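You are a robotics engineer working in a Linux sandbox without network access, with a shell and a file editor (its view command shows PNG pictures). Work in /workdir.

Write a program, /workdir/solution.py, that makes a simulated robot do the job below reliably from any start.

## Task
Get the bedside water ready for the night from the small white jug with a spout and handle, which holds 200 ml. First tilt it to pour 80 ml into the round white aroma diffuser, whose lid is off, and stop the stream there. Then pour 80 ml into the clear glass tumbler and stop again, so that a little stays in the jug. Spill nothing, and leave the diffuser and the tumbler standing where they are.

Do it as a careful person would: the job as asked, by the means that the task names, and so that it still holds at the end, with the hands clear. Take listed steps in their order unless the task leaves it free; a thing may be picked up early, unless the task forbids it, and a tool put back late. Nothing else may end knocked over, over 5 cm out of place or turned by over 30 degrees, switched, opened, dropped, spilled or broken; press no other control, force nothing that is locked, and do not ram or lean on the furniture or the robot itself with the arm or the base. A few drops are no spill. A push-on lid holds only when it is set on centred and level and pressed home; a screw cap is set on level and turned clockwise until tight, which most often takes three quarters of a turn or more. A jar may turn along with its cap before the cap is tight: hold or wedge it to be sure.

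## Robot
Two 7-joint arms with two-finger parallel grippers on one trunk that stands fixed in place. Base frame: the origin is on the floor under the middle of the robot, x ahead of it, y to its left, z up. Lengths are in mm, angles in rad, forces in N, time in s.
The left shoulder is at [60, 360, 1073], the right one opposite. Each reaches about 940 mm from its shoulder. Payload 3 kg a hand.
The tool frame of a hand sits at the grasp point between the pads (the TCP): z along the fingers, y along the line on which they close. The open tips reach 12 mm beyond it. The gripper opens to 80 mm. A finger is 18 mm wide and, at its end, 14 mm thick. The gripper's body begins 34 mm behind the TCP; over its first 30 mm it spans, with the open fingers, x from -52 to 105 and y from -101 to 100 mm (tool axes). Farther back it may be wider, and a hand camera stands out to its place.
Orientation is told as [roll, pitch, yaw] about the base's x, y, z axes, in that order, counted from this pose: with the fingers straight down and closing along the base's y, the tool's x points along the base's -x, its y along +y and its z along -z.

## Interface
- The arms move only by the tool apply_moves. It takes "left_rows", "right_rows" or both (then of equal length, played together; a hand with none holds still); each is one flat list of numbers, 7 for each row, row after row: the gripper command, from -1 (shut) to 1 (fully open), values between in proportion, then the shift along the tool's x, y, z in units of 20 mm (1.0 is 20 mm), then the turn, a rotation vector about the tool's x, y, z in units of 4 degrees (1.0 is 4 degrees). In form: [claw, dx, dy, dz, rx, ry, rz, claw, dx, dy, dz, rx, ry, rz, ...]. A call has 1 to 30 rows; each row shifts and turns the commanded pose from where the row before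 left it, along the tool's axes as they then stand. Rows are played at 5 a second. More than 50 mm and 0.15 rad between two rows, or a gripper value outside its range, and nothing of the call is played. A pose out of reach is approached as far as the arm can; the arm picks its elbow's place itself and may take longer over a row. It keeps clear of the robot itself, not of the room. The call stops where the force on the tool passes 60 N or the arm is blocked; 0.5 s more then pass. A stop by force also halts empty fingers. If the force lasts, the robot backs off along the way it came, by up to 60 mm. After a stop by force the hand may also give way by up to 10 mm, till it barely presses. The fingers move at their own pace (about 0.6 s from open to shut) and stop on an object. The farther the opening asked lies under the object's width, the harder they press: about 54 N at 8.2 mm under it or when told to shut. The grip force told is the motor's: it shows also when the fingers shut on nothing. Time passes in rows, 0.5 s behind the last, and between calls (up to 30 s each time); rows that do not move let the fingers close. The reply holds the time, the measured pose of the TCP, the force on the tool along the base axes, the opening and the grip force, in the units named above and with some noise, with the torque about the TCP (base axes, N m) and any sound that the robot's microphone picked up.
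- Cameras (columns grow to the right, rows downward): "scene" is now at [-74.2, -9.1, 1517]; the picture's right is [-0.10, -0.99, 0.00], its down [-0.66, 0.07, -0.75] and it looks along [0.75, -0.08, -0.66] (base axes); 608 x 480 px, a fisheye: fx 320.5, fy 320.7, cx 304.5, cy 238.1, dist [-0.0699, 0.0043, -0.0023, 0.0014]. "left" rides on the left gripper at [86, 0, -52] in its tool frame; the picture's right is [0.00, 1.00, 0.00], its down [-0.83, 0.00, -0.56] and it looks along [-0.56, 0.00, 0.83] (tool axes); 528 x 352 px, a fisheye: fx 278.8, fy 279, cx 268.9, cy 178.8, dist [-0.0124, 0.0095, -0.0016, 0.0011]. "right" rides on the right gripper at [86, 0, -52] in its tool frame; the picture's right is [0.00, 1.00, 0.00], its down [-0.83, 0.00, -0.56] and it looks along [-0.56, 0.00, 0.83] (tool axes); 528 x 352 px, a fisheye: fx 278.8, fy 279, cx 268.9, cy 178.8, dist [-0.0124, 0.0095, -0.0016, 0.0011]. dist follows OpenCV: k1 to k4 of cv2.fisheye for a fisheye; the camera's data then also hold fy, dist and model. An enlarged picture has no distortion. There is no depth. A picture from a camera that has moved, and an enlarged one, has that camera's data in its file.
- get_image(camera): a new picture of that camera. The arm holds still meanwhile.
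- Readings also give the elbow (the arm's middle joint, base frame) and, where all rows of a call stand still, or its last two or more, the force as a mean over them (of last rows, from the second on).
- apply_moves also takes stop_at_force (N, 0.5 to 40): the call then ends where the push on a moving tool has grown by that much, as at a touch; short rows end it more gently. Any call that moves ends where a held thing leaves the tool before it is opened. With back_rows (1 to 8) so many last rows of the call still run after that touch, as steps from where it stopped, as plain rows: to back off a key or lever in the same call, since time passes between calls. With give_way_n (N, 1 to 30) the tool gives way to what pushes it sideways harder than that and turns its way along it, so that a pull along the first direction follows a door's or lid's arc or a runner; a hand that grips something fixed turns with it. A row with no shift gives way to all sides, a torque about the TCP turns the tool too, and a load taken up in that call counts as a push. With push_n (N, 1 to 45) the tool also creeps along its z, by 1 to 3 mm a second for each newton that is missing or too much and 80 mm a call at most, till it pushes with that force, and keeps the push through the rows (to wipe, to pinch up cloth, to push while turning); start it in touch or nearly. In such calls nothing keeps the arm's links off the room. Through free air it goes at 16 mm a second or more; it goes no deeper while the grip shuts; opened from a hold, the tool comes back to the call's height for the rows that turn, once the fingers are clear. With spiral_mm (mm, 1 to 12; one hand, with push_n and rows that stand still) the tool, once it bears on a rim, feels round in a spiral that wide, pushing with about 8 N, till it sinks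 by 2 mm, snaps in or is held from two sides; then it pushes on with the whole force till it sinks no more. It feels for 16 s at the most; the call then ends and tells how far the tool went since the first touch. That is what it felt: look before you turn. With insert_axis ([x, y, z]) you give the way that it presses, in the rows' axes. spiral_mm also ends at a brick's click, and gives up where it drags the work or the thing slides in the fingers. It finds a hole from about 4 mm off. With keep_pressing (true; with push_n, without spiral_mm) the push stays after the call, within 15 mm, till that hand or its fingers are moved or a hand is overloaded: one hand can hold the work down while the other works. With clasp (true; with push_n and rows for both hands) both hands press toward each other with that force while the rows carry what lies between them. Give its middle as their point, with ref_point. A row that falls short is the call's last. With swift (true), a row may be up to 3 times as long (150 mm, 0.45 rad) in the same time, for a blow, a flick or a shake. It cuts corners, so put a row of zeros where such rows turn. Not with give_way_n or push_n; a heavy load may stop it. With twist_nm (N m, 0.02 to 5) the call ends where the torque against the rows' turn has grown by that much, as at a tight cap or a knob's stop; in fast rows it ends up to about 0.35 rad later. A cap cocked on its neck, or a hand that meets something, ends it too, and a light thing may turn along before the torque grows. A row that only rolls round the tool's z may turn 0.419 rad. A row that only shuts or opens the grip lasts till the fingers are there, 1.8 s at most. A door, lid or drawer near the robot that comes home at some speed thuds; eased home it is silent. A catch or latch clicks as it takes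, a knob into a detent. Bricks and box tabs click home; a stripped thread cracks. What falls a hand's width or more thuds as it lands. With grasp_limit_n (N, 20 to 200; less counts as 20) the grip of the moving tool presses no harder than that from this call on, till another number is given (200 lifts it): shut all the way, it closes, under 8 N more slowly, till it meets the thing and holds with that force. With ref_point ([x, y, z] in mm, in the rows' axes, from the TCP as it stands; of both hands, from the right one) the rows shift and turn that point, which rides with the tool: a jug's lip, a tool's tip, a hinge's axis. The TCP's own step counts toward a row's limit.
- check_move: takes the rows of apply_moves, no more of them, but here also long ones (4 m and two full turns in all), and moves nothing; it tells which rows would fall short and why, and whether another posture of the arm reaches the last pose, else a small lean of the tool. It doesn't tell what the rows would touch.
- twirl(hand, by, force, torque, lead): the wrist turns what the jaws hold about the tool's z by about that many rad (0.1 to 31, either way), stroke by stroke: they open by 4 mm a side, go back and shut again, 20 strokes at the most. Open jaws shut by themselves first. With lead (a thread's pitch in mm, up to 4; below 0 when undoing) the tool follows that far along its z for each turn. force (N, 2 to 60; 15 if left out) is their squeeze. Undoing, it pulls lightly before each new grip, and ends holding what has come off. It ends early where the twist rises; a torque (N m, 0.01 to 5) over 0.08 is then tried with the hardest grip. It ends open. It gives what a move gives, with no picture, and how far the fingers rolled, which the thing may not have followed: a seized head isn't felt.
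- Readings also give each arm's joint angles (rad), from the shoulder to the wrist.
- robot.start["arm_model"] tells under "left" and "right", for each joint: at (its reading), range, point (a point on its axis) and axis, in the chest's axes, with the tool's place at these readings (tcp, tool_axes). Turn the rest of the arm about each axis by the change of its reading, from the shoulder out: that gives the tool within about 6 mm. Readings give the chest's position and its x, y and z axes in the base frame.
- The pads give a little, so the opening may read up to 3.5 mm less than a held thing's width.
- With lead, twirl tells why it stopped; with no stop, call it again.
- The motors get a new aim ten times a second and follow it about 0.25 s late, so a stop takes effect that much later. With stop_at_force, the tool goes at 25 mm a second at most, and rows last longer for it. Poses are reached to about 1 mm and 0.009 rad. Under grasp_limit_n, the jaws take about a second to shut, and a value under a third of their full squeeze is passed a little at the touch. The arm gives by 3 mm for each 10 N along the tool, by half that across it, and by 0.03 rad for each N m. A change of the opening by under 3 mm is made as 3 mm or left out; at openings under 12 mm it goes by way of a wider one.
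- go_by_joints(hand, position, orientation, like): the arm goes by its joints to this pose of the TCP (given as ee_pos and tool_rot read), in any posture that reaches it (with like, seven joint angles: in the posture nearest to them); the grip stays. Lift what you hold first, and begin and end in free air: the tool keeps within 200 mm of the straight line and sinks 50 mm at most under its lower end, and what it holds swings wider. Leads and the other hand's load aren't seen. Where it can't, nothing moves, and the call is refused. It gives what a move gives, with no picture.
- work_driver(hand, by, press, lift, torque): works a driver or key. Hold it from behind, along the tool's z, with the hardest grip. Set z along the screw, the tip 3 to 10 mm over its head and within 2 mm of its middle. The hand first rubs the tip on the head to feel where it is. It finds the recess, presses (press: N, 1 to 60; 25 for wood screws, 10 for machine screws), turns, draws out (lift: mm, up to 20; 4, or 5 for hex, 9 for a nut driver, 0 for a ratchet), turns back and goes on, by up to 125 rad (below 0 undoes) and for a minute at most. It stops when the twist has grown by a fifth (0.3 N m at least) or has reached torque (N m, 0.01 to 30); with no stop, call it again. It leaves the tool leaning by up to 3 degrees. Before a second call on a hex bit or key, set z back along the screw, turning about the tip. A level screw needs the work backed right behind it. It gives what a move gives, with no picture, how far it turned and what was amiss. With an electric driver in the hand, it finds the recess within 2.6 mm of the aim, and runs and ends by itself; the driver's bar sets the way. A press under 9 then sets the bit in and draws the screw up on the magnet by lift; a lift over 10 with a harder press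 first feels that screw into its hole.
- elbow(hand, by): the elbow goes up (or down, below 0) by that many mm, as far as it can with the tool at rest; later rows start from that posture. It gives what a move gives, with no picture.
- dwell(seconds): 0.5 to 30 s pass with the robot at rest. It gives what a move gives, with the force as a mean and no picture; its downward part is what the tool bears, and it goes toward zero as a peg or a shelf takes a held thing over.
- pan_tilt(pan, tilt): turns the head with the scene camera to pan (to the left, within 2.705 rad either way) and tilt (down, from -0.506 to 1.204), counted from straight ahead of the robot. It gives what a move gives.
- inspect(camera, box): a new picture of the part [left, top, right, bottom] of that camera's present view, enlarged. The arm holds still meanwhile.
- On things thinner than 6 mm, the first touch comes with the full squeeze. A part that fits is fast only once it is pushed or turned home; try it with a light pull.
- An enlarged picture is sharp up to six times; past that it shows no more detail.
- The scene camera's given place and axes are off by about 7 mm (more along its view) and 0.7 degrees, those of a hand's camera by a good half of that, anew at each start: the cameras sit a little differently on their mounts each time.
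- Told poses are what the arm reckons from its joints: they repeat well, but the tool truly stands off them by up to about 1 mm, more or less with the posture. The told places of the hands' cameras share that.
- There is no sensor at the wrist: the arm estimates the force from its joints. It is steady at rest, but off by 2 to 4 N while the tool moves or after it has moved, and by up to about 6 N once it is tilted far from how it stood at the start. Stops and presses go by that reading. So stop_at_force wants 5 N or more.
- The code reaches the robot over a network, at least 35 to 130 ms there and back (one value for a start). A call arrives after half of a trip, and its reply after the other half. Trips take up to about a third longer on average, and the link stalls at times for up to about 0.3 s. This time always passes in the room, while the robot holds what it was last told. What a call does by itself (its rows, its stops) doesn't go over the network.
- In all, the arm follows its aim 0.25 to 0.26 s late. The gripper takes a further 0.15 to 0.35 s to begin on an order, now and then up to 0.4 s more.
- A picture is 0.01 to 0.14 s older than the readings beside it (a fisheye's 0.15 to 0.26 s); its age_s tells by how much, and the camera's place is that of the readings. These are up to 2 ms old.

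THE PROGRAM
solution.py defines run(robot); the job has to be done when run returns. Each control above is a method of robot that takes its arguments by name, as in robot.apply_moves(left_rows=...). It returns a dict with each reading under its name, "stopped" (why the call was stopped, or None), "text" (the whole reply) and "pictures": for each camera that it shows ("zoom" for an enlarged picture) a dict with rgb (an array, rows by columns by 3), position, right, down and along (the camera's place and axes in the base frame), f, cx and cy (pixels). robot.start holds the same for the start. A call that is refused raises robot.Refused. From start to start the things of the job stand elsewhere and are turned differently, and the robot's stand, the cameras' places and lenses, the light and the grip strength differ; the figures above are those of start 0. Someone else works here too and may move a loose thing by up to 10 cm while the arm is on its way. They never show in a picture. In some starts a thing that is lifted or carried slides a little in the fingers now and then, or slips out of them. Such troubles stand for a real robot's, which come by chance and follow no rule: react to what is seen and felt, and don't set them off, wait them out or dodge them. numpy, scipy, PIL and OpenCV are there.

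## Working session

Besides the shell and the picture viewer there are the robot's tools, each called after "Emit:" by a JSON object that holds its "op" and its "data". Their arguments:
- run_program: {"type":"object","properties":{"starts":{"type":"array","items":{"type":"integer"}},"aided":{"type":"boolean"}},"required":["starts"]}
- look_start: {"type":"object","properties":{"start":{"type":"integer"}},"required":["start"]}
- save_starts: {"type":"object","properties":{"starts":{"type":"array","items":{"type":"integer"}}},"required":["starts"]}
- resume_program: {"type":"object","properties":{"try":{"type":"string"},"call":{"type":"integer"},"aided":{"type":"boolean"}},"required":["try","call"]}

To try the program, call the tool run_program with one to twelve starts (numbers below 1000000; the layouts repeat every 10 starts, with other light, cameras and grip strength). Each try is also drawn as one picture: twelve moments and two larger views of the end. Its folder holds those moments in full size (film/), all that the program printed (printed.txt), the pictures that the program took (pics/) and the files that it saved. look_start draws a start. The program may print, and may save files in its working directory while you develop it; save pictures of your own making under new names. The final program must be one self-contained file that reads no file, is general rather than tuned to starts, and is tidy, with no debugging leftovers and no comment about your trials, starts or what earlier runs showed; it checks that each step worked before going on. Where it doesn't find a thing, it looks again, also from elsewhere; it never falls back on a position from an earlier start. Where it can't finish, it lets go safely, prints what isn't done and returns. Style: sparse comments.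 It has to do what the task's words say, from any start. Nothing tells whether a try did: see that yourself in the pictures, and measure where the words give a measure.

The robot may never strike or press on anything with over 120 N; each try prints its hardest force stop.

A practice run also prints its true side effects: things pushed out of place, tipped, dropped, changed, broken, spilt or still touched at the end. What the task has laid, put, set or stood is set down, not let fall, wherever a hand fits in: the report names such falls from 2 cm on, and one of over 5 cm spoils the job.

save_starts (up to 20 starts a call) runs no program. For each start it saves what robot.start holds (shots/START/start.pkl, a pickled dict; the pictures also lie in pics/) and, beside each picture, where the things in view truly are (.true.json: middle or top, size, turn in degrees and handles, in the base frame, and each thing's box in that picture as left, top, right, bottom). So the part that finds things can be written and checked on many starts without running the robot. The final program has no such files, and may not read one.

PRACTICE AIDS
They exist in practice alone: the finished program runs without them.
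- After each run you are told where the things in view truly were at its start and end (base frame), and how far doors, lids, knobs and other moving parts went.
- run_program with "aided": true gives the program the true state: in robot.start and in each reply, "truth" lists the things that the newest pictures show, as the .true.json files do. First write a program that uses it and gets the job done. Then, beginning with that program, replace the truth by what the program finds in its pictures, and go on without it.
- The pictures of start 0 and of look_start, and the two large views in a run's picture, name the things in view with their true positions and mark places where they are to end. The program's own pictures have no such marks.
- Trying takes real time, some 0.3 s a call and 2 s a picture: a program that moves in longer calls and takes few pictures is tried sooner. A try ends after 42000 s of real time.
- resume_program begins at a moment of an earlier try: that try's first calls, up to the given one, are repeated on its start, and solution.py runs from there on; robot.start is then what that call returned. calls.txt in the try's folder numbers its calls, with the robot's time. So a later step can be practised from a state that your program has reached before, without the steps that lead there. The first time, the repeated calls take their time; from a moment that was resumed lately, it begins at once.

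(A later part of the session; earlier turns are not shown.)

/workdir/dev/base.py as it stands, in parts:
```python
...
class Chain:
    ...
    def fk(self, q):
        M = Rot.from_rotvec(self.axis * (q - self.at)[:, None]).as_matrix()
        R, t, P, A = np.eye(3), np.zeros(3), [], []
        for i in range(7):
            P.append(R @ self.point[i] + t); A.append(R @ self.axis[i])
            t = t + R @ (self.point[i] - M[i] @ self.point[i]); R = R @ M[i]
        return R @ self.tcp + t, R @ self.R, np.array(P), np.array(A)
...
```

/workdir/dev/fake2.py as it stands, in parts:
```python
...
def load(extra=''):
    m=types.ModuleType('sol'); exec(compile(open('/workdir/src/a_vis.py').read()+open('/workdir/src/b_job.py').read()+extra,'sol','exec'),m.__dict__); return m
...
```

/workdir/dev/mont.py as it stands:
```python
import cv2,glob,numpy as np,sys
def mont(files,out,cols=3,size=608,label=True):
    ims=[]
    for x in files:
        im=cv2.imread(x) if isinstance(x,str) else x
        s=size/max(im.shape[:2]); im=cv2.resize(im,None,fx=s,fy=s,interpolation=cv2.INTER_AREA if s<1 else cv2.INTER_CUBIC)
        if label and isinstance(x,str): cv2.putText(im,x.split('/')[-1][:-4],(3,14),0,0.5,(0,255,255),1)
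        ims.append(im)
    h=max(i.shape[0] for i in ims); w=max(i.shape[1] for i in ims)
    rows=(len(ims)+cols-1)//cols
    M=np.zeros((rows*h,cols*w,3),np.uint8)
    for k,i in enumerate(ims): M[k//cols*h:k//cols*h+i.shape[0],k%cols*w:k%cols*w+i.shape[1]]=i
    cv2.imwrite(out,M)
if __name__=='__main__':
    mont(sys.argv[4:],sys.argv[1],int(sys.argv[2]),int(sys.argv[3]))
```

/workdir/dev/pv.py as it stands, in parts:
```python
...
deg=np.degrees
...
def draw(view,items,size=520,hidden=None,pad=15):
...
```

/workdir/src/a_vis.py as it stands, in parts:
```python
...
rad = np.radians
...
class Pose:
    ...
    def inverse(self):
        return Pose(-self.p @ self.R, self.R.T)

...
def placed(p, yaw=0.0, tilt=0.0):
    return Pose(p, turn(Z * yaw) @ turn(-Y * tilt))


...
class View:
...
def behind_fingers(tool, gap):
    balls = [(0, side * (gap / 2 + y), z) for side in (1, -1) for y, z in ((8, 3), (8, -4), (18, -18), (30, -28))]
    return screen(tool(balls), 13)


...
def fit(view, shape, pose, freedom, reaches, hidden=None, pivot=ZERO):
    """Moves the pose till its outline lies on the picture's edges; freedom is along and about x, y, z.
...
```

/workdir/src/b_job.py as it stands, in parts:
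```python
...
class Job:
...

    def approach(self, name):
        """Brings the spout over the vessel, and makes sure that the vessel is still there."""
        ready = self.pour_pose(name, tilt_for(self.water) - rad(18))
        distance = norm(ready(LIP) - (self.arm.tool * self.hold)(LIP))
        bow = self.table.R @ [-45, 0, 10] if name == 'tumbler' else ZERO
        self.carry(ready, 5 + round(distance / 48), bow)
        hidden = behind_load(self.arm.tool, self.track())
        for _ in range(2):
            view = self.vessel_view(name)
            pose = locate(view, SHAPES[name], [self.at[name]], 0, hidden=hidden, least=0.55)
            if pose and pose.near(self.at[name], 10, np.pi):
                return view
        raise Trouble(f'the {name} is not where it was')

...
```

Emit:
{"op": "run_program", "data": {"starts": [25,27,29], "aided": true}}

```text
start 25: the program ran to its end; ended at 116 s after 82 calls; force stops 0; side effects: none; picture: runs/015_start25/film.png
truly, at the start (base frame, mm): milk jug middle [453.0, -109.0, 542.0], turned -121.0 degrees; aroma diffuser middle [642.0, -158.0, 568.0], turned -140.0 degrees; tumbler middle [421.0, 2.0, 538.0], turned -140.0 degrees; fan head middle [622.0, 37.0, 714.0], turned to -0.0 degrees (shut 0.0, open 25.0); fan rotor middle [634.0, 23.0, 714.0], turned to -0.0 degrees (shut 0.0, open 360.0); desk fan plug middle [650.0, 225.0, 582.0], turned -50.0 degrees; parcel scale tare button middle [605.0, -246.0, 516.0], slid to -0.0 (shut 0.0, open 3.0); desk fan middle [570.0, 81.0, 581.0], turned 40.0 degrees; fan off button middle [515.0, 100.0, 515.0], slid to -0.0 (shut 0.0, open 3.0); fan high button middle [521.0, 53.0, 515.0], slid to -0.0 (shut 0.0, open 3.0); desk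 fan cord middle [611.0, 203.0, 509.0]; diffuser lid middle [709.0, 47.0, 512.0], turned -140.0 degrees; parcel scale middle [623.0, -171.0, 508.0], turned -126.0 degrees
truly, at the end (base frame, mm): milk jug middle [456.0, -105.0, 542.0], turned -125.0 degrees; aroma diffuser middle [642.0, -158.0, 568.0], turned -140.0 degrees; tumbler middle [421.0, 2.0, 538.0], turned -140.0 degrees; fan head middle [622.0, 37.0, 714.0], turned to -0.0 degrees (shut 0.0, open 25.0)
truly, parts that move: fan head turns from 0 (shut) to 25 (open) degrees: -0 at the start, -0 to -0 on the way, -0 at the end; fan rotor turns from 0 (shut) to 360 (open) degrees: -0 at the start, -0 to -0 on the way, -0 at the end; parcel scale tare button slides from 0 (shut) to 3 (open) mm: -0 at the start, -0 to -0 on the way, -0 at the end; fan off button slides from 0 (shut) to 3 (open) mm: -0 at the start, -0 to -0 on the way, -0 at the end; fan high button slides from 0 (shut) to 3 (open) mm: -0 at the start, -0 to -0 on the way, -0 at the end; aroma diffuser power button slides from 0 (shut) to 3 (open) mm: -0 at the start, -0 to -0 on the way, -0 at the end; fan low button slides from 0 (shut) to 3 (open) mm: -0 at the start, -0 to -0 on the way, -0 at the end; top bedside drawer slides from 0 (shut) to 292 (open) mm: 34.6 at the start, 34.6 to 34.6 on the way, 34.6 at the end
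Done: 83 of 80 ml poured into the diffuser
Done: 82 of 80 ml poured into the tumbler
The level in the tumbler shows about 70 ml

start 27: the program ran to its end; ended at 124 s after 81 calls; force stops 0; side effects: none; picture: runs/015_start27/film.png
truly, at the start (base frame, mm): milk jug middle [483.0, -121.0, 542.0], turned 45.0 degrees; aroma diffuser middle [663.0, -160.0, 568.0], turned -135.0 degrees; tumbler middle [438.0, -8.0, 538.0], turned 129.0 degrees; fan head middle [625.0, 32.0, 714.0], turned to -0.0 degrees (shut 0.0, open 25.0); fan rotor middle [638.0, 19.0, 714.0], turned to -0.0 degrees (shut 0.0, open 360.0); desk fan plug middle [635.0, 222.0, 583.0], turned -45.0 degrees; parcel scale tare button middle [633.0, -252.0, 516.0], slid to -0.0 (shut 0.0, open 3.0); fan off button middle [513.0, 85.0, 515.0], slid to -0.0 (shut 0.0, open 3.0); desk fan middle [569.0, 71.0, 581.0], turned 45.0 degrees; fan low button middle [516.0, 60.0, 515.0], slid to -0.0 (shut 0.0, open 3.0); parcel scale middle [645.0, -174.0, 508.0], turned -121.0 degrees; fan high button middle [523.0, 39.0, 515.0], slid to -0.0 (shut 0.0, open 3.0); desk fan cord middle [599.0, 196.0, 509.0]
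truly, at the end (base frame, mm): milk jug middle [484.0, -121.0, 542.0], turned 45.0 degrees; aroma diffuser middle [663.0, -160.0, 568.0], turned -135.0 degrees; tumbler middle [438.0, -8.0, 538.0], turned 129.0 degrees
truly, parts that move: fan head turns from 0 (shut) to 25 (open) degrees: -0 at the start, -0 to -0 on the way, -0 at the end; fan rotor turns from 0 (shut) to 360 (open) degrees: -0 at the start, -0 to -0 on the way, -0 at the end; parcel scale tare button slides from 0 (shut) to 3 (open) mm: -0 at the start, -0 to -0 on the way, -0 at the end; fan off button slides from 0 (shut) to 3 (open) mm: -0 at the start, -0 to -0 on the way, -0 at the end; fan low button slides from 0 (shut) to 3 (open) mm: -0 at the start, -0 to -0 on the way, -0 at the end; fan high button slides from 0 (shut) to 3 (open) mm: -0 at the start, -0 to -0 on the way, -0 at the end; aroma diffuser power button slides from 0 (shut) to 3 (open) mm: -0 at the start, -0 to -0 on the way, -0 at the end; top bedside drawer slides from 0 (shut) to 292 (open) mm: 33 at the start, 33 to 33 on the way, 33 at the end
Done: 78 of 80 ml poured into the diffuser
Done: 81 of 80 ml poured into the tumbler
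The level in the tumbler shows about 79 ml

start 29: the program ran to its end; ended at 142 s after 91 calls; force stops 0; side effects: none; picture: runs/015_start29/film.png
truly, at the start (base frame, mm): milk jug middle [459.0, -29.0, 551.0], turned 50.0 degrees; aroma diffuser middle [641.0, -53.0, 577.0], turned -130.0 degrees; tumbler middle [356.0, 23.0, 547.0], turned -70.0 degrees; fan head middle [587.0, 136.0, 723.0], turned to -0.0 degrees (shut 0.0, open 25.0); fan rotor middle [601.0, 124.0, 723.0], turned to -0.0 degrees (shut 0.0, open 360.0); desk fan plug middle [582.0, 325.0, 591.0], turned -40.0 degrees; desk fan middle [529.0, 169.0, 589.0], turned 50.0 degrees; fan high button middle [485.0, 134.0, 524.0], slid to -0.0 (shut 0.0, open 3.0); fan off button middle [471.0, 179.0, 524.0], slid to -0.0 (shut 0.0, open 3.0)
truly, at the end (base frame, mm): milk jug middle [454.0, -31.0, 551.0], turned 56.0 degrees; aroma diffuser middle [641.0, -53.0, 577.0], turned -130.0 degrees; tumbler middle [356.0, 23.0, 547.0], turned -70.0 degrees; fan head middle [587.0, 136.0, 723.0], turned to -0.0 degrees (shut 0.0, open 25.0); fan rotor middle [601.0, 124.0, 723.0], turned to -0.0 degrees (shut 0.0, open 360.0)
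truly, parts that move: fan head turns from 0 (shut) to 25 (open) degrees: -0 at the start, -0 to -0 on the way, -0 at the end; fan rotor turns from 0 (shut) to 360 (open) degrees: -0 at the start, -0 to -0 on the way, -0 at the end; fan high button slides from 0 (shut) to 3 (open) mm: -0 at the start, -0 to -0 on the way, -0 at the end; fan off button slides from 0 (shut) to 3 (open) mm: -0 at the start, -0 to -0 on the way, -0 at the end; aroma diffuser power button slides from 0 (shut) to 3 (open) mm: -0 at the start, -0 to -0 on the way, -0 at the end; parcel scale tare button slides from 0 (shut) to 3 (open) mm: -0 at the start, -0 to -0 on the way, -0 at the end; fan low button slides from 0 (shut) to 3 (open) mm: -0 at the start, -0 to -0 on the way, -0 at the end; top bedside drawer slides from 0 (shut) to 292 (open) mm: 0 at the start, 0 to 0 on the way, 0 at the end
Interrupted: the right hand did not arrive: out of reach
Done: 77 of 80 ml poured into the diffuser
Done: 79 of 80 ml poured into the tumbler
The level in the tumbler shows about 87 ml
```

```bash
cd /workdir; for s in 25 27 29; do echo == $s; grep -v -e '  q ' -e '  move' runs/015_start$s/trace.txt | cut -c1-130; done; grep move runs/015_start29/trace.txt | cut -c1-120 | sed -n 5,36p
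```

```text
== 25
  17.7 measure [ 423.13 -203.25  492.85] 39.56 {'jug': [461.8, -94.5, 492.8], 'diffuser': [640.8, -159.7, 492.8], 'tumbler': [420.
  20.3 jug [99.8 59.5 -0.9] -160.62 q 0.89
  33.6 jug [44.7 24.2 -0.3] 134.85 q 0.94
  42.4 jug [45.8 24.9 -1. ] 135.16 q 0.96
  46.5 jug [45.4 23.9 -1. ] 134.64 q 0.88
  48.3 track tilt -0.72 true 1 seat [63.6  3.2 47. ] rot [ 0.2 -0.6  0.1] q 0.95 gap 8.3
  50.8 track tilt 0.89 true 6 seat [63.8  2.7 46.6] rot [-5.6 -0.  -4.3] q 0.97 gap 8.5
  53.4 track tilt 19.21 true 19 seat [63.3  2.4 46.5] rot [-5.9  0.2 -4.5] q 0.97 gap 8.5
  57.8 track tilt 53.77 true 54 seat [63.4  2.1 46.7] rot [-6.   0.2 -4.5] q 0.9 gap 8.5
  57.8 book diffuser 49 left 146.2
  60.6 track tilt 59.02 true 59 seat [63.7  2.1 46.8] rot [-6.   0.2 -4.5] q 0.97 gap 8.5
  60.6 book diffuser 74 left 126.31
  63.5 track tilt 59.82 true 60 seat [63.5  2.  46.8] rot [-5.9  0.2 -4.5] q 0.93 gap 8.5
  63.5 book diffuser 83 left 122.3
  67.0 book diffuser 83 left 119.8
  67.0 track tilt 25.3 true 25 seat [63.5  2.2 46.6] rot [-5.9  0.3 -4.6] q 0.96 gap 8.5
  70.3 track tilt 42.2 true 42 seat [63.8  1.4 46.5] rot [-7.9  0.  -2.8] q 0.99 gap 8.5
  74.8 track tilt 71.15 true 71 seat [63.6  1.5 47. ] rot [-8.1 -0.  -2.9] q 0.99 gap 8.5
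  74.8 book tumbler 53.02 left 66.78
  77.5 track tilt 78.61 true 75 seat [63.1  2.1 46.6] rot [-9.3  3.2 -2.8] q 0.9 gap 8.5
  77.5 book tumbler 79.89 left 39.91
  81.5 book tumbler 82.39 left 37.41
  81.5 track tilt 21.99 true 22 seat [63.7  1.6 47. ] rot [-8.1 -0.1 -3. ] q 0.99 gap 8.5
  86.7 track tilt 3.22 true 0 seat [63.2  2.3 46.5] rot [-8.8  3.3 -2.8] q 0.87 gap 8.5
  96.6 jug [46.  21.9 -1.1] 135.24 q 0.96
  98.3 jug [45.9 22.8 -0.6] 135.14 q 0.9
 112.6 jug [104.6  59.5  -0.7] -164.37 q 0.94
== 27
  17.1 measure [ 452.3  -221.87  492.45] 45.0 {'jug': [470.5, -134.0, 492.5], 'diffuser': [662.5, -160.2, 492.5], 'tumbler': [437.
  19.5 jug [74.6 49.3 -0.6] 0.16 q 0.94
  34.6 jug [45.  25.8 -0.7] 134.68 q 0.95
  45.5 jug [45.1 24.6 -0.4] 134.87 q 0.95
  49.5 jug [47.2 26.9 -0.5] 137.44 q 0.92
  51.3 track tilt -0.5 true 0 seat [63.9  3.8 47.3] rot [-0.2 -0.5  0.2] q 0.93 gap 8.2
  53.9 track tilt 0.14 true 0 seat [63.8  3.6 46.9] rot [-0.3 -0.3  0.5] q 0.98 gap 8.3
  56.5 track tilt 19.3 true 20 seat [63.6  4.  47.3] rot [-0.1  0.1  0.2] q 0.97 gap 8.3
  60.9 track tilt 53.83 true 54 seat [63.7  4.1 47.1] rot [-0.3 -0.1  0.3] q 0.99 gap 8.2
  60.9 book diffuser 50 left 146.0
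  63.8 track tilt 58.92 true 59 seat [63.7  4.2 47. ] rot [-0.2 -0.   0.3] q 0.98 gap 8.2
  63.8 book diffuser 76 left 126.78
  67.4 book diffuser 78 left 124.28
  67.4 track tilt 25.17 true 25 seat [63.8  3.8 46.9] rot [-0.2 -0.1  0.4] q 0.94 gap 8.2
  70.7 track tilt 41.15 true 41 seat [63.6  3.8 47.1] rot [-0.1 -0.   0.2] q 0.93 gap 8.2
  75.2 track tilt 70.14 true 70 seat [63.7  3.9 47. ] rot [-0.1 -0.2  0.2] q 0.94 gap 8.1
  75.2 book tumbler 53.27 left 71.01
  77.9 track tilt 73.98 true 74 seat [63.6  4.2 46.9] rot [-0.1 -0.2  0.2] q 0.94 gap 8.1
  77.9 book tumbler 69.86 left 54.42
  80.6 track tilt 76.33 true 77 seat [63.7  4.2 47. ] rot [ 0.  -0.2  0.2] q 0.92 gap 8.1
  80.6 book tumbler 78.04 left 46.24
  84.7 book tumbler 80.54 left 43.74
  84.7 track tilt 24.52 true 25 seat [64.5  3.1 47.5] rot [-0.2 -0.9 -0.8] q 0.98 gap 7.9
  89.8 track tilt -0.01 true 0 seat [64.4  3.1 47.5] rot [-0.2 -0.7 -0.3] q 0.93 gap 7.9
  99.1 jug [45.6 22.4 -0.5] 135.11 q 0.93
 104.9 jug [46.8 23.4 -0.3] 134.84 q 0.97
 120.0 jug [75.2 48.3 -0.4] 0.16 q 0.95
== 29
  16.6 measure [ 434.96 -130.95  500.33] 49.72 {'jug': [446.2, -42.6, 500.3], 'diffuser': [640.4, -52.2, 500.3], 'tumbler': [354.9
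  19.1 jug [74.4 48.3 -0.1] -0.03 q 0.93
  34.2 jug [44.4 25.1 -0.4] 134.28 q 0.96
  45.2 jug [44.9 24.5  1.1] 134.16 q 0.91
  49.2 jug [44.1 24.7  1.1] 134.2 q 0.91
  51.0 track tilt -0.18 true 0 seat [63.2  2.6 46.1] rot [ 0.1 -0.3  0. ] q 0.9 gap 8.1
  53.6 track tilt 0.2 true 1 seat [63.8  3.  46.6] rot [-1.2 -0.4 -3.8] q 0.97 gap 8.1
  56.2 track tilt 18.55 true 19 seat [64.2  3.1 46.9] rot [-1.4 -0.6 -3.7] q 0.98 gap 8.1
  60.6 track tilt 53.54 true 54 seat [64.5  3.7 47.2] rot [-1.5 -0.9 -3.7] q 0.9 gap 7.9
  60.6 book diffuser 49 left 146.87
  63.5 track tilt 58.72 true 59 seat [64.6  3.7 47.3] rot [-1.4 -0.9 -3.5] q 0.96 gap 7.9
  63.5 book diffuser 75 left 127.7
  66.9 book diffuser 77 left 125.2
  66.9 track tilt 25.46 true 26 seat [64.8  3.7 47.2] rot [-1.4 -0.8 -3.4] q 0.95 gap 7.9
  70.2 track tilt 40.99 true 41 seat [64.7  3.4 47.3] rot [-1.4 -1.  -3.3] q 0.99 gap 7.9
  74.7 track tilt 69.98 true 70 seat [64.6  3.5 47.1] rot [-1.3 -1.  -3.2] q 0.99 gap 7.9
  74.7 book tumbler 53.49 left 71.71
  77.4 track tilt 73.96 true 74 seat [64.5  3.7 47.1] rot [-1.3 -1.1 -3.3] q 0.97 gap 7.9
  77.4 book tumbler 70.74 left 54.47
  80.2 track tilt 75.72 true 76 seat [64.8  4.  47.3] rot [-1.3 -1.1 -3.3] q 0.97 gap 7.9
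  80.2 book tumbler 76.95 left 48.26
  84.2 book tumbler 79.45 left 45.76
  84.2 track tilt 25.03 true 25 seat [64.5  3.9 47.5] rot [-1.3 -1.1 -3.2] q 0.98 gap 7.9
  89.4 track tilt -0.02 true 0 seat [64.7  3.5 47. ] rot [-1.4 -1.1 -3.2] q 0.89 gap 7.7
  99.0 jug [45.3 22.1  0.2] 134.9 q 0.92
 104.8 jug [44.9 22.1 -0.1] 134.74 q 0.97
 138.0 measure [ 434.89 -130.92  500.42] 49.7 {'jug': [443.5, -45.6, 500.4], 'diffuser': [640.2, -52.5, 500.4], 'tumbler': [354.9,
  19.1   move 5 [0.634, 0.888, 0.021, 2.164, -0.175, 0.091, -0.044] F [0.9, 0.8, 0.5] gap 80.1 0.0
  21.7   move 6 [0.646, 1.004, 0.01, 2.087, -0.175, 0.051, -0.04] F [0.2, -0.3, 1.2] gap 80.1 0.0
  23.8   move 3 [0.642, 1.004, 0.012, 2.089, -0.178, 0.051, -0.045] F [0.3, 0.2, 2.0] gap 60.9 49.8
  29.6   move 26 [0.267, 1.011, 0.187, 2.065, -1.152, 0.175, -1.707] F [-1.0, -0.3, -4.6] gap 60.9 50.1
  30.9   move 3 [0.272, 1.028, 0.18, 2.049, -1.155, 0.171, -1.703] F [-0.6, -2.4, -2.4] gap 60.9 50.1
  32.5   move 3 [0.274, 1.031, 0.178, 2.047, -1.155, 0.169, -1.702] F [-0.5, -0.8, 1.2] gap 79.9 0.0
  34.2   move 6 [0.119, 0.703, 0.309, 2.351, -1.077, 0.229, -1.794] F [-0.2, 0.0, 0.8] gap 79.9 0.0
  39.8   move 24 [0.632, 0.515, -0.01, 2.496, 0.044, 0.134, 0.49] F [0.8, -0.3, 0.9] gap 19.8 0.0
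  43.2   move 14 [-1.18, 1.504, 0.744, 2.356, 0.471, 0.665, -0.232] F [-1.1, -0.1, 0.4] gap 19.8 0.0
  45.2   move 7 [-0.85, 1.642, 0.541, 1.957, 0.679, 0.885, -0.473] F [2.7, 0.1, 1.1] gap 19.8 0.2
  49.2   move 12 [-0.494, 1.627, 0.478, 1.845, 1.075, 0.991, -0.67] F [0.7, 2.4, 0.2] gap 19.8 0.1
  51.0   move 3 [-0.494, 1.627, 0.478, 1.845, 1.075, 0.993, -0.667] F [0.5, 2.3, 0.0] gap 8.1 49.5
  53.6   move 9 [-0.534, 1.326, 0.536, 2.154, 1.218, 0.983, -0.688] F [1.2, 0.1, -4.2] gap 8.1 49.8
  56.2   move 9 [-0.38, 1.23, 0.511, 1.817, 1.035, 1.203, 0.056] F [1.3, -0.2, -3.7] gap 8.1 49.9
  59.2   move 10 [-0.305, 1.18, 0.456, 1.799, 1.089, 1.236, 0.675] F [-0.3, -0.1, -2.6] gap 7.9 49.8
  62.1   move 3 [-0.293, 1.164, 0.449, 1.794, 1.096, 1.241, 0.784] F [0.5, 0.5, -2.9] gap 7.9 49.5
  65.8   move 7 [-0.367, 1.225, 0.496, 1.812, 1.042, 1.218, 0.176] F [0.8, -0.6, -3.2] gap 7.9 50.1
  70.2   move 12 [-0.133, 1.19, 0.403, 2.105, 0.771, 1.196, 0.284] F [0.2, 0.0, -3.2] gap 7.9 50.3
  73.3   move 11 [-0.03, 1.108, 0.37, 2.086, 0.857, 1.258, 0.806] F [2.5, -0.2, -2.3] gap 7.9 49.7
  76.0   move 3 [-0.012, 1.094, 0.368, 2.087, 0.871, 1.258, 0.88] F [1.5, 0.6, -3.1] gap 7.9 49.6
  78.8   move 3 [-0.005, 1.089, 0.367, 2.079, 0.874, 1.267, 0.918] F [1.3, 0.9, -1.6] gap 7.9 50.0
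  83.1   move 11 [-0.187, 1.225, 0.429, 2.1, 0.719, 1.189, 0.04] F [0.9, 1.4, -2.4] gap 7.9 49.8
  87.2   move 11 [-0.625, 1.433, 0.565, 2.131, 1.173, 0.929, -0.702] F [-0.3, 0.7, -1.4] gap 7.7 50.4
  89.4   move 8 [-0.497, 1.606, 0.466, 1.881, 1.155, 1.023, -0.709] F [1.0, 0.6, -1.9] gap 7.7 49.4
  91.0   move 4 [-0.438, 1.604, 0.429, 1.848, 1.204, 1.077, -0.724] F [1.8, 0.4, -2.3] gap 7.7 49.8
  92.8   move 3 [-0.438, 1.604, 0.429, 1.848, 1.203, 1.075, -0.723] F [1.9, 0.6, 0.0] gap 19.8 0.1
  94.6   move 6 [-0.511, 1.552, 0.335, 1.864, 1.119, 1.169, -0.696] F [0.6, 0.0, -2.1] gap 19.8 0.1
  99.0   move 19 [0.84, 0.524, -0.138, 2.48, 0.483, 0.157, 0.155] F [1.6, -0.3, 0.8] gap 19.8 0.0
 104.8   move 25 [0.374, 0.888, 0.11, 2.178, -0.826, 0.117, -1.96] F [-2.4, -0.2, 0.3] gap 80.1 0.1
 107.4   move 6 [0.422, 1.005, 0.061, 2.091, -0.843, 0.07, -1.929] F [-0.5, 1.1, 1.8] gap 80.1 0.0
 109.5   move 3 [0.424, 1.005, 0.059, 2.091, -0.843, 0.07, -1.927] F [-1.3, 0.8, 3.1] gap 60.7 49.8
 115.8   move 26 [0.747, 0.984, -0.012, 2.096, 0.283, 0.061, -0.41] F [-0.1, -1.6, 4.9] gap 61.4 49.7
```

```bash
cd /workdir && cat >> dev/pv.py <<'E'
DOWN=np.diag([-1.,1,-1])
def newlog(d):
    L=pickle.load(open(f'/workdir/runs/{d}/log.pkl','rb'))
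    for e in L:
        e['T']={t['name']:t for t in e['truth'] or []}; e['pic']['rgb']=cv2.imdecode(e['pic']['rgb'],1)
        r=e['r']; e['tool']=Pose(r['right_ee_pos'],Rotation.from_euler('xyz',r['right_tool_rot']).as_matrix()@DOWN); e['gap']=r['right_finger_gap']
        s=e['state']; P=lambda x:Pose(*x) if x else None
        e['at']={k:P(v) for k,v in s['at'].items()}; e['hold']=P(s['hold']); e['table']=P(s['table'])
        e['bgr']=e['pic']['rgb'][...,::-1]
    return L
def vw(e): return View(e['pic'],e['tool'].R@e['state']['mount'] if e['tag'].endswith('right') else e['state']['head_error'])
E
cd dev; cat > q6.py <<'E'
from pv import *
L=newlog('015_start25'); seat=np.array([64.5,3,46.5]); ims=[]
for e in L:
    if 'track' in e['tag'] and e['clock']>74:
        v=vw(e); h=behind_fingers(e['tool'],e['gap']); o=''
        if not ims: good=e['hold']
        for a in (-4,-2,0,2,4,6,8):
            P,q=fit(v,held_jug_shape,e['tool']*good*placed(seat,0,rad(a))*Pose(-seat),[3,3,3,.1,.1,.1],(8,5,3,1.5,.7),h,seat)
            o+=f' {deg(P.tilt):.1f}/{q:.2f}'
            if a in(0,4) and len(ims)<4: ims.append(draw(v,[(held_jug_shape,P)],760,h)[130:620])
        print(e['clock'],e['T']['milk jug']['tilt'],o)
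mont(ims,'/workdir/pics/q6.png',2,760)
E
OMP_NUM_THREADS=1 python q6.py; grep -n -E ' (109|115|116|117)\.' ../runs/015_start29/calls.txt | cut -c1-200; grep move ../runs/015_start29/trace.txt | cut -c1-120 | sed -n 37,42p;  grep move ../runs/015_start27/trace.txt | cut -c1-120 | tail -8
```

```text
74.8 71  71.1/0.98 71.1/0.98 71.1/0.99 74.5/0.90 74.7/0.91 74.8/0.91 74.9/0.93
77.5 75  75.3/0.98 75.3/0.97 78.7/0.90 78.6/0.90 78.7/0.89 78.7/0.90 79.0/0.89
81.5 22  21.9/0.99 21.9/0.99 21.9/0.99 22.0/0.97 22.0/0.97 25.5/0.95 25.6/0.96
86.7 0  -0.3/0.85 -0.2/0.85 3.2/0.87 3.3/0.84 3.3/0.85 3.4/0.85 3.4/0.85
73:73 109.5 s apply_moves
74:74 115.8 s apply_moves
75:75 117.0 s apply_moves
 117.0   move 3 [0.752, 0.988, -0.017, 2.093, 0.283, 0.059, -0.407] F [-1.3, -3.2, 21.1] gap 61.4 49.6
 119.1   move 3 [0.754, 0.986, -0.019, 2.093, 0.281, 0.059, -0.403] F [0.3, 0.2, 1.0] gap 80.1 0.1
 120.9   move 6 [0.771, 0.668, -0.047, 2.361, 0.271, 0.115, -0.4] F [-1.0, 0.1, 0.9] gap 80.1 0.1
 122.7   move 6 [0.86, 0.304, -0.162, 2.571, 0.185, 0.274, -0.34] F [-0.5, 0.0, 0.4] gap 80.1 0.0
 125.5   move 11 [0.553, -0.457, -0.382, 2.536, -0.19, 1.042, 0.307] F [0.1, -0.7, 0.6] gap 80.1 0.1
 134.3   move 8 [0.714, 0.269, -0.333, 2.22, 0.14, 0.672, -0.588] F [-0.5, -0.9, 1.2] gap 80.1 0.0
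 104.9   move 25 [0.232, 0.895, 0.035, 2.225, -0.913, 0.038, -1.969] F [-0.1, -0.1, -0.6] gap 80.0 0.0
 107.5   move 6 [0.288, 1.016, -0.01, 2.133, -0.923, -0.007, -1.937] F [1.2, -1.7, -0.3] gap 80.0 0.0
 109.6   move 3 [0.286, 1.016, -0.01, 2.133, -0.925, -0.012, -1.937] F [1.1, -1.7, 0.3] gap 60.8 38.4
 115.4   move 26 [0.52, 0.988, 0.01, 2.182, 0.171, -0.03, -0.435] F [0.0, -0.4, -3.5] gap 60.8 38.1
 116.6   move 3 [0.52, 1.009, 0.012, 2.166, 0.169, -0.035, -0.435] F [0.2, 0.4, -2.1] gap 60.8 39.7
 118.2   move 3 [0.518, 1.009, 0.012, 2.166, 0.169, -0.035, -0.435] F [0.1, 0.6, 0.4] gap 79.8 0.0
 120.0   move 6 [0.543, 0.665, -0.005, 2.449, 0.269, 0.028, -0.52] F [0.7, -0.6, -1.6] gap 79.8 0.0
 123.6   move 14 [0.429, -0.447, -0.26, 2.543, -0.136, 1.035, 0.265] F [0.7, -0.8, -0.3] gap 79.8 0.0
```

View /workdir/pics/q6.png

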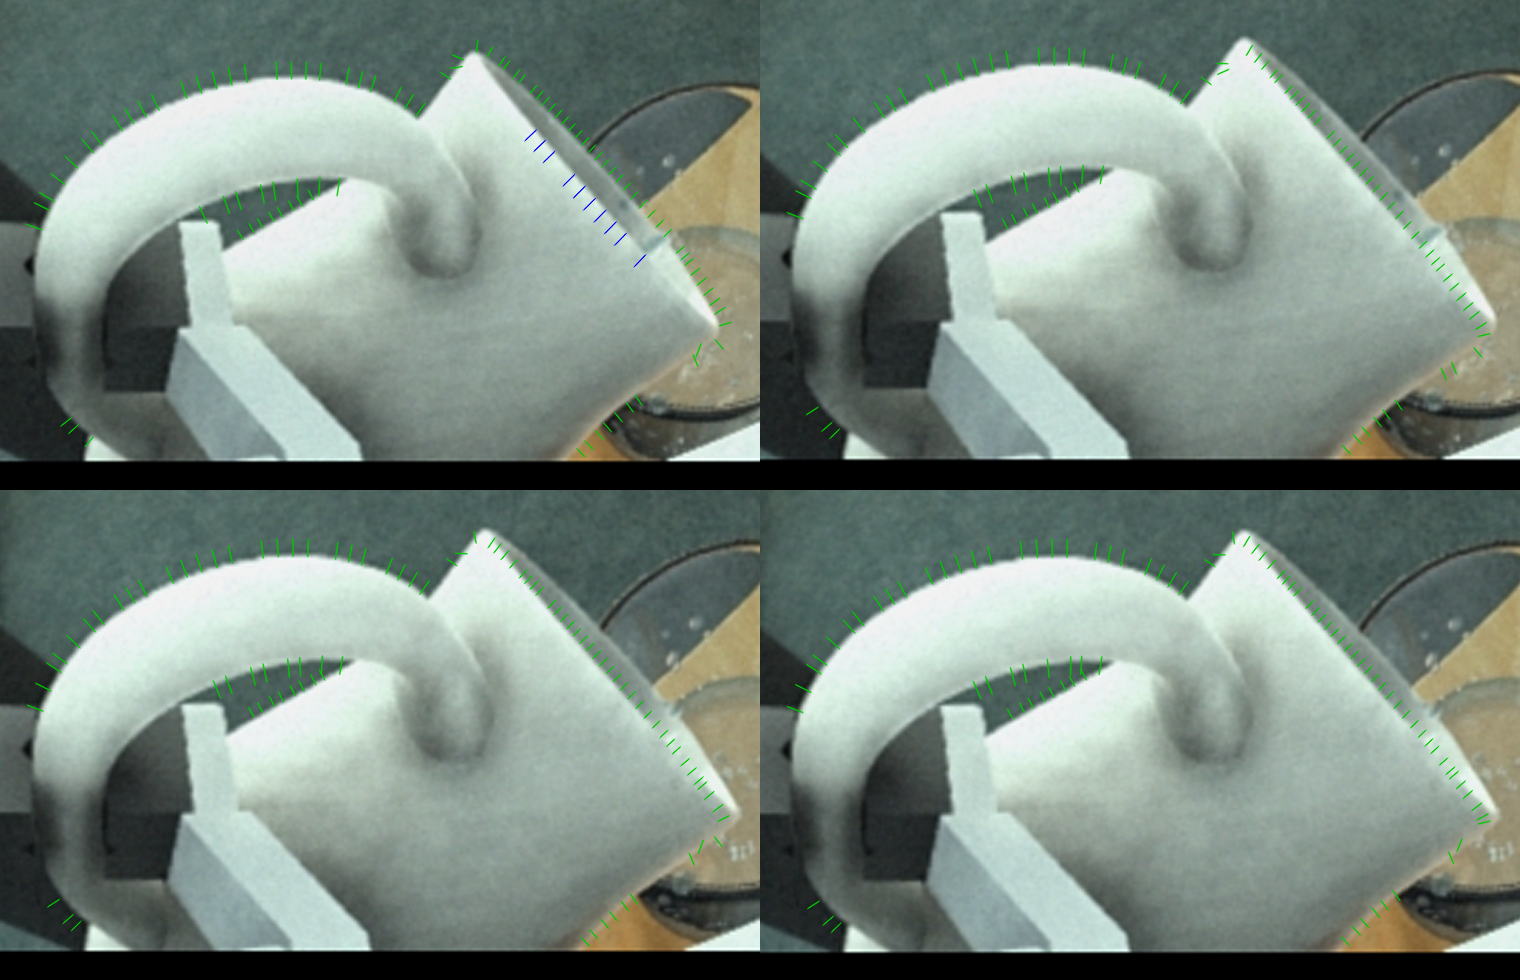

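```bash
cd /workdir/dev; cat > q7.py <<'E'
from pv import *
from base import Chain
import re
st=pickle.load(open('/workdir/shots/9/start.pkl','rb')); C=Chain(st,'right')
for s in (29,27):
    L=newlog(f'015_start{s}'); T=[e for e in L if 'track' in e['tag']][0]['table']
    for l in open(f'/workdir/runs/015_start{s}/trace.txt'):
        t=float(l[:6])
        if 'move' in l and (20<t<33 or 106<t<120):
            q=np.array(eval(re.findall(r'\[[^\]]*\]',l)[0])); p,R=C.fk(q)[:2]; P=T.inverse()*Pose(p,R)
            print(s,t,P.p,round(deg(np.arctan2(P.R[1,0],P.R[0,0]))%360,1),deg(P.R[:2,2]),l[l.index('F'):].strip())
ims=[]
for s in (25,27,29):
    L=newlog(f'015_start{s}')
    ims+=[[e for e in L if 'approach' in e['tag'] and 'zoom' in e['tag']][0]['bgr'],L[-2]['bgr'],L[-1]['bgr']]
mont(ims,'/workdir/pics/q7.png',3,560)
E
OMP_NUM_THREADS=1 python q7.py; cat ../runs/015_start29/printed.txt; ls ../runs/015_start29
```

```text
29 21.7 [74.59 47.89 86.36] 179.9 [ 0.02 -0.04] F [0.2, -0.3, 1.2] gap 80.1 0.0
29 23.8 [73.37 47.74 86.02] 180.2 [-0.07  0.07] F [0.3, 0.2, 2.0] gap 60.9 49.8
29 29.6 [43.91 26.47 92.42] 314.8 [ 0.05 -0.13] F [-1.0, -0.3, -4.6] gap 60.9 50.1
29 30.9 [44.38 25.07 86.54] 314.7 [ 0.04 -0.19] F [-0.6, -2.4, -2.4] gap 60.9 50.1
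29 32.5 [44.16 25.28 85.38] 314.6 [ 0.04 -0.16] F [-0.5, -0.8, 1.2] gap 79.9 0.0
29 107.4 [45.27 22.59 86.15] 315.1 [-0.02 -0.04] F [-0.5, 1.1, 1.8] gap 80.1 0.0
29 109.5 [45.02 22.28 85.99] 315.0 [-0.06 -0.13] F [-1.3, 0.8, 3.1] gap 60.7 49.8
29 115.8 [75.67 48.83 93.78] 180.0 [0.23 0.37] F [-0.1, -1.6, 4.9] gap 61.4 49.7
29 117.0 [75.86 47.8  92.66] 180.0 [0.25 0.09] F [-1.3, -3.2, 21.1] gap 61.4 49.6
29 119.1 [76.86 47.48 93.72] 179.9 [ 0.35 -0.02] F [0.3, 0.2, 1.0] gap 80.1 0.1
27 22.1 [75.14 49.16 84.82] 180.0 [0.1  0.01] F [0.5, -0.4, -0.4] gap 80.0 0.1
27 24.2 [74.21 49.46 84.59] 180.0 [0.05 0.03] F [0.5, -0.4, 2.0] gap 60.7 39.2
27 30.0 [44.46 25.   92.81] 314.3 [-0.13 -0.04] F [0.1, 0.3, -5.7] gap 60.7 39.0
27 31.2 [44.32 25.26 85.04] 314.3 [-0.14 -0.07] F [0.6, -0.3, -4.6] gap 60.7 38.8
27 32.8 [44.68 25.95 84.5 ] 314.7 [-0.15 -0.02] F [-0.1, -0.1, -1.2] gap 79.7 0.1
27 107.5 [46.64 24.59 84.84] 315.1 [-0.24 -0.07] F [1.2, -1.7, -0.3] gap 80.0 0.0
27 109.6 [47.2  24.33 85.28] 315.1 [0.02 0.05] F [1.1, -1.7, 0.3] gap 60.8 38.4
27 115.4 [74.13 47.96 92.38] 180.2 [0.12 0.16] F [0.0, -0.4, -3.5] gap 60.8 38.1
27 116.6 [74.71 49.23 85.51] 180.4 [0.13 0.21] F [0.2, 0.4, -2.1] gap 60.8 39.7
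27 118.2 [74.45 48.33 85.51] 180.3 [0.13 0.21] F [0.1, 0.6, 0.4] gap 79.8 0.0
Interrupted: the right hand did not arrive: out of reach
Done: 77 of 80 ml poured into the diffuser
Done: 79 of 80 ml poured into the tumbler
The level in the tumbler shows about 87 ml
calls.txt
film
film.png
log.pkl
pics
printed.txt
solution.py
trace.txt
```

View /workdir/pics/q7.png

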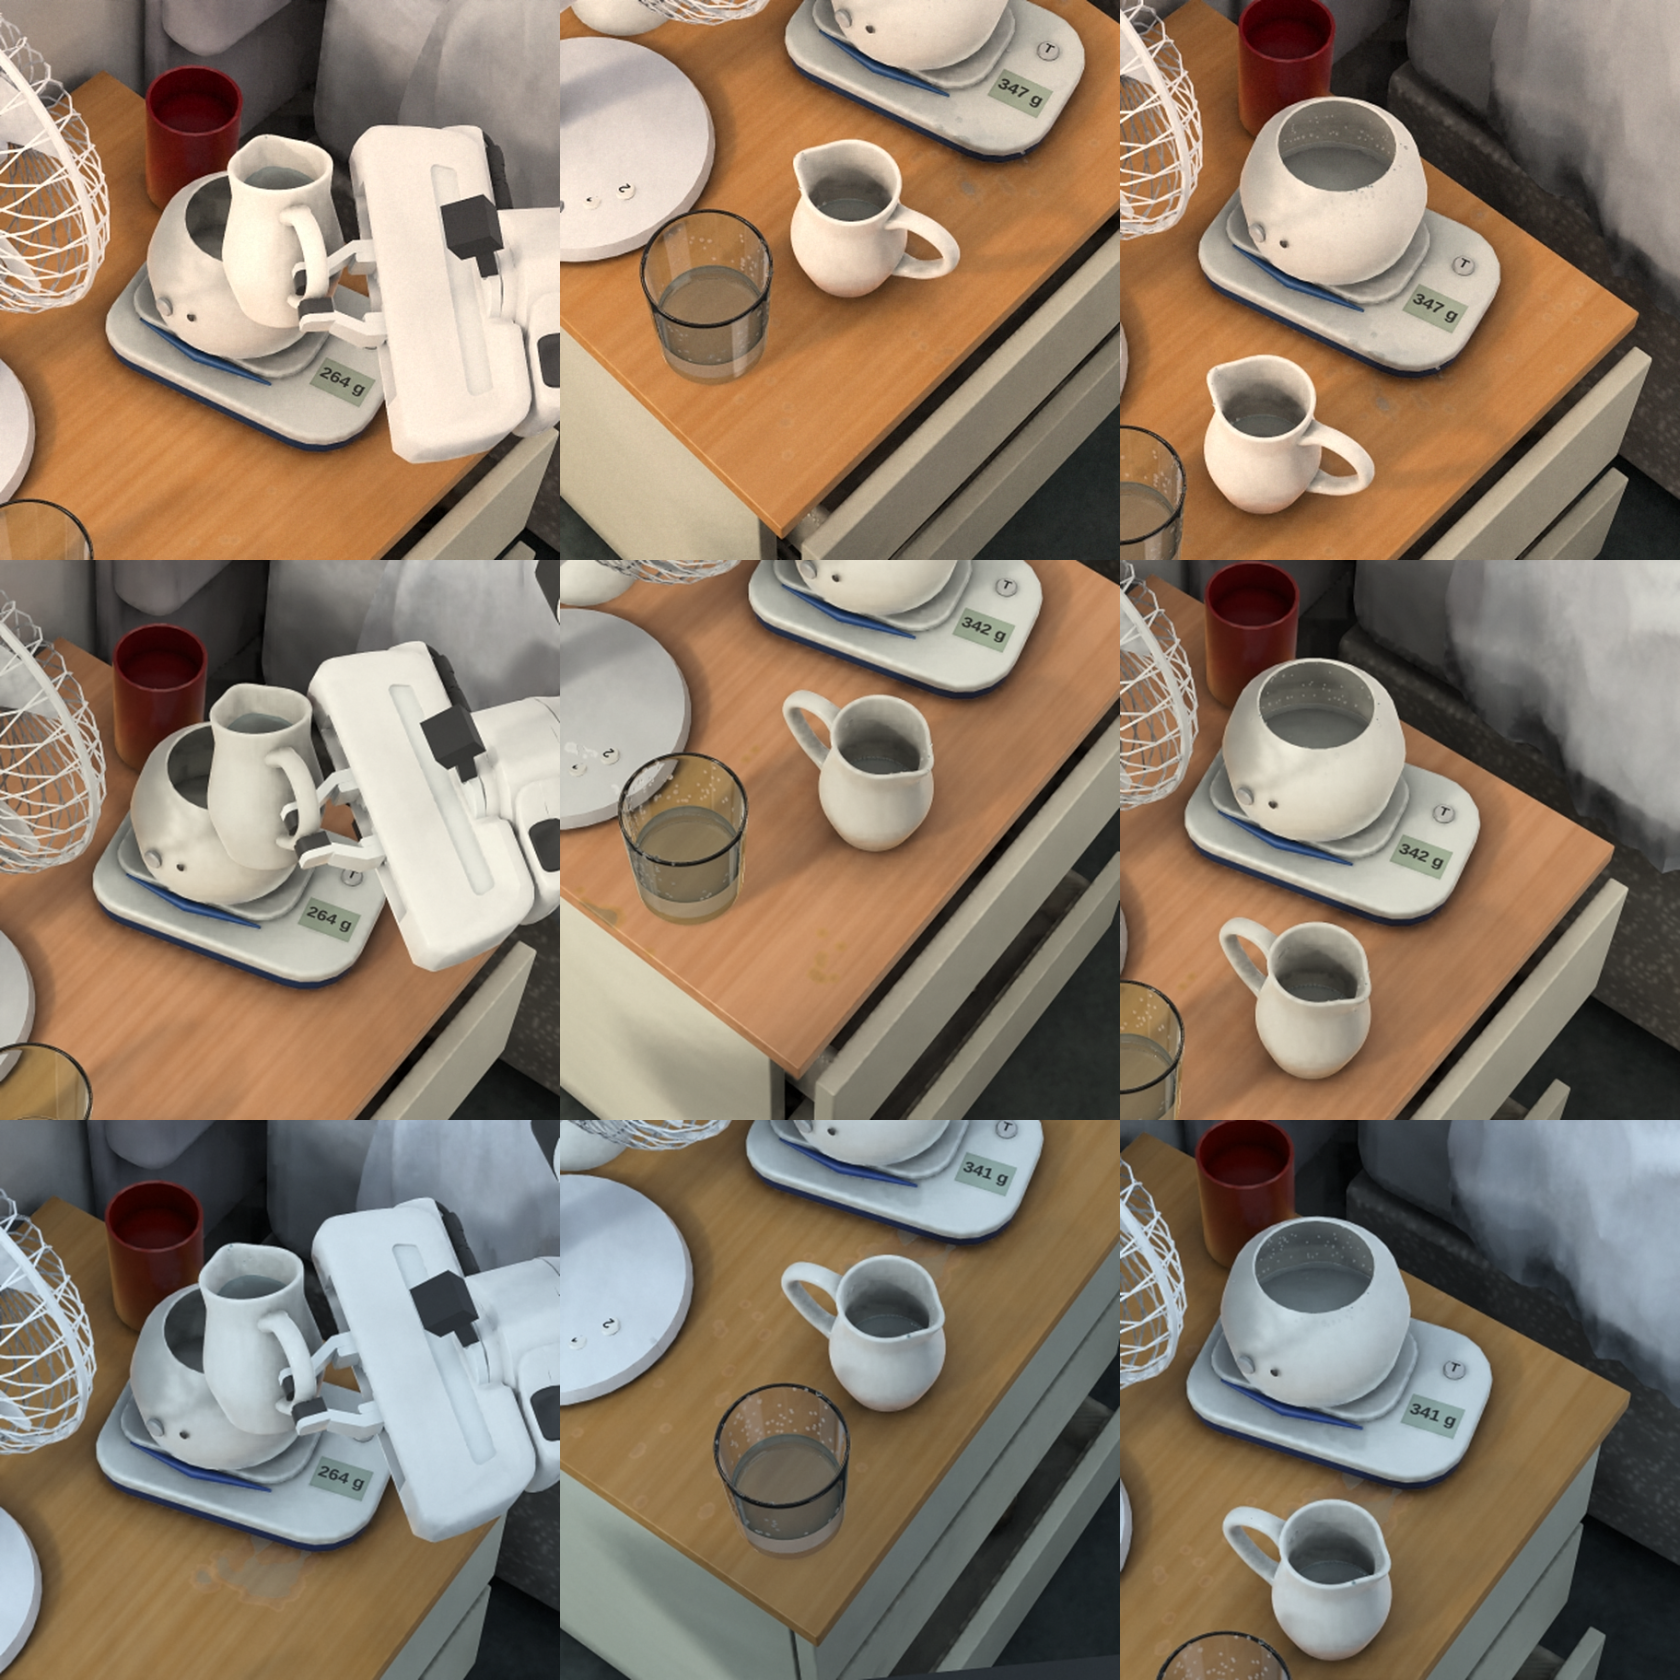

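```bash
cd /workdir/dev; cat > q8.py <<'E'
from pv import *
from base import Chain
import re,glob
st=pickle.load(open('/workdir/shots/9/start.pkl','rb')); C=Chain(st,'right')
for s in (29,27,25):
    L=newlog(f'015_start{s}'); T=[e for e in L if 'track' in e['tag']][0]['table']
    for l in open(f'/workdir/runs/015_start{s}/trace.txt'):
        t=float(l[:6])
        if 'move' in l and (33<t<35 or 119.5<t<123 or 112<t<113):
            q=np.array(eval(re.findall(r'\[[^\]]*\]',l)[0])); p,R=C.fk(q)[:2]; P=T.inverse()*Pose(p,R)
            print(s,t,P.p,round(deg(np.arctan2(P.R[1,0],P.R[0,0]))%360,1),deg(P.R[:2,2]))
L=newlog('015_start29')
E=[e for e in L if 30<e['clock']<57 and e['tag'].endswith('right')]
print([(e['tag'],e['clock']) for e in E]); print(sorted(os.listdir('/workdir/runs/015_start29/film')))
mont([e['bgr'] for e in E],'/workdir/pics/q8.png',3,640)
E
OMP_NUM_THREADS=1 python q8.py
```

```text
29 34.2 [ 12.85  25.21 190.45] 314.6 [-0.02 -0.21]
29 120.9 [ 46.12  47.26 190.7 ] 179.8 [0.15 0.07]
29 122.7 [ 15.31  48.19 295.14] 180.0 [0.06 0.08]
27 34.6 [ 14.85  25.69 190.64] 314.7 [-0.05 -0.08]
27 120.0 [ 44.24  50.58 189.6 ] 180.3 [0.1  0.23]
25 33.6 [ 15.46  24.42 189.83] 132.1 [ 0.06 -0.04]
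25 112.6 [ 70.71  60.22 190.03] 197.3 [-0.15 -0.02]
[('5:shift_jug/check_jug:right', 34.2), ('6:take_handle/check_jug:right', 45.2), ('7:take_handle/check_jug:right', 49.2), ('8:take_handle/track:right', 51.0), ('9:take_handle/track:right', 53.6), ('10:fill/approach/track:right', 56.2)]
['00_0s.png', '01_6s.png', '02_19s.png', '03_40s.png', '04_51s.png', '05_62s.png', '06_73s.png', '07_84s.png', '08_95s.png', '09_116s.png', '10_128s.png', '11_142s.png']
```

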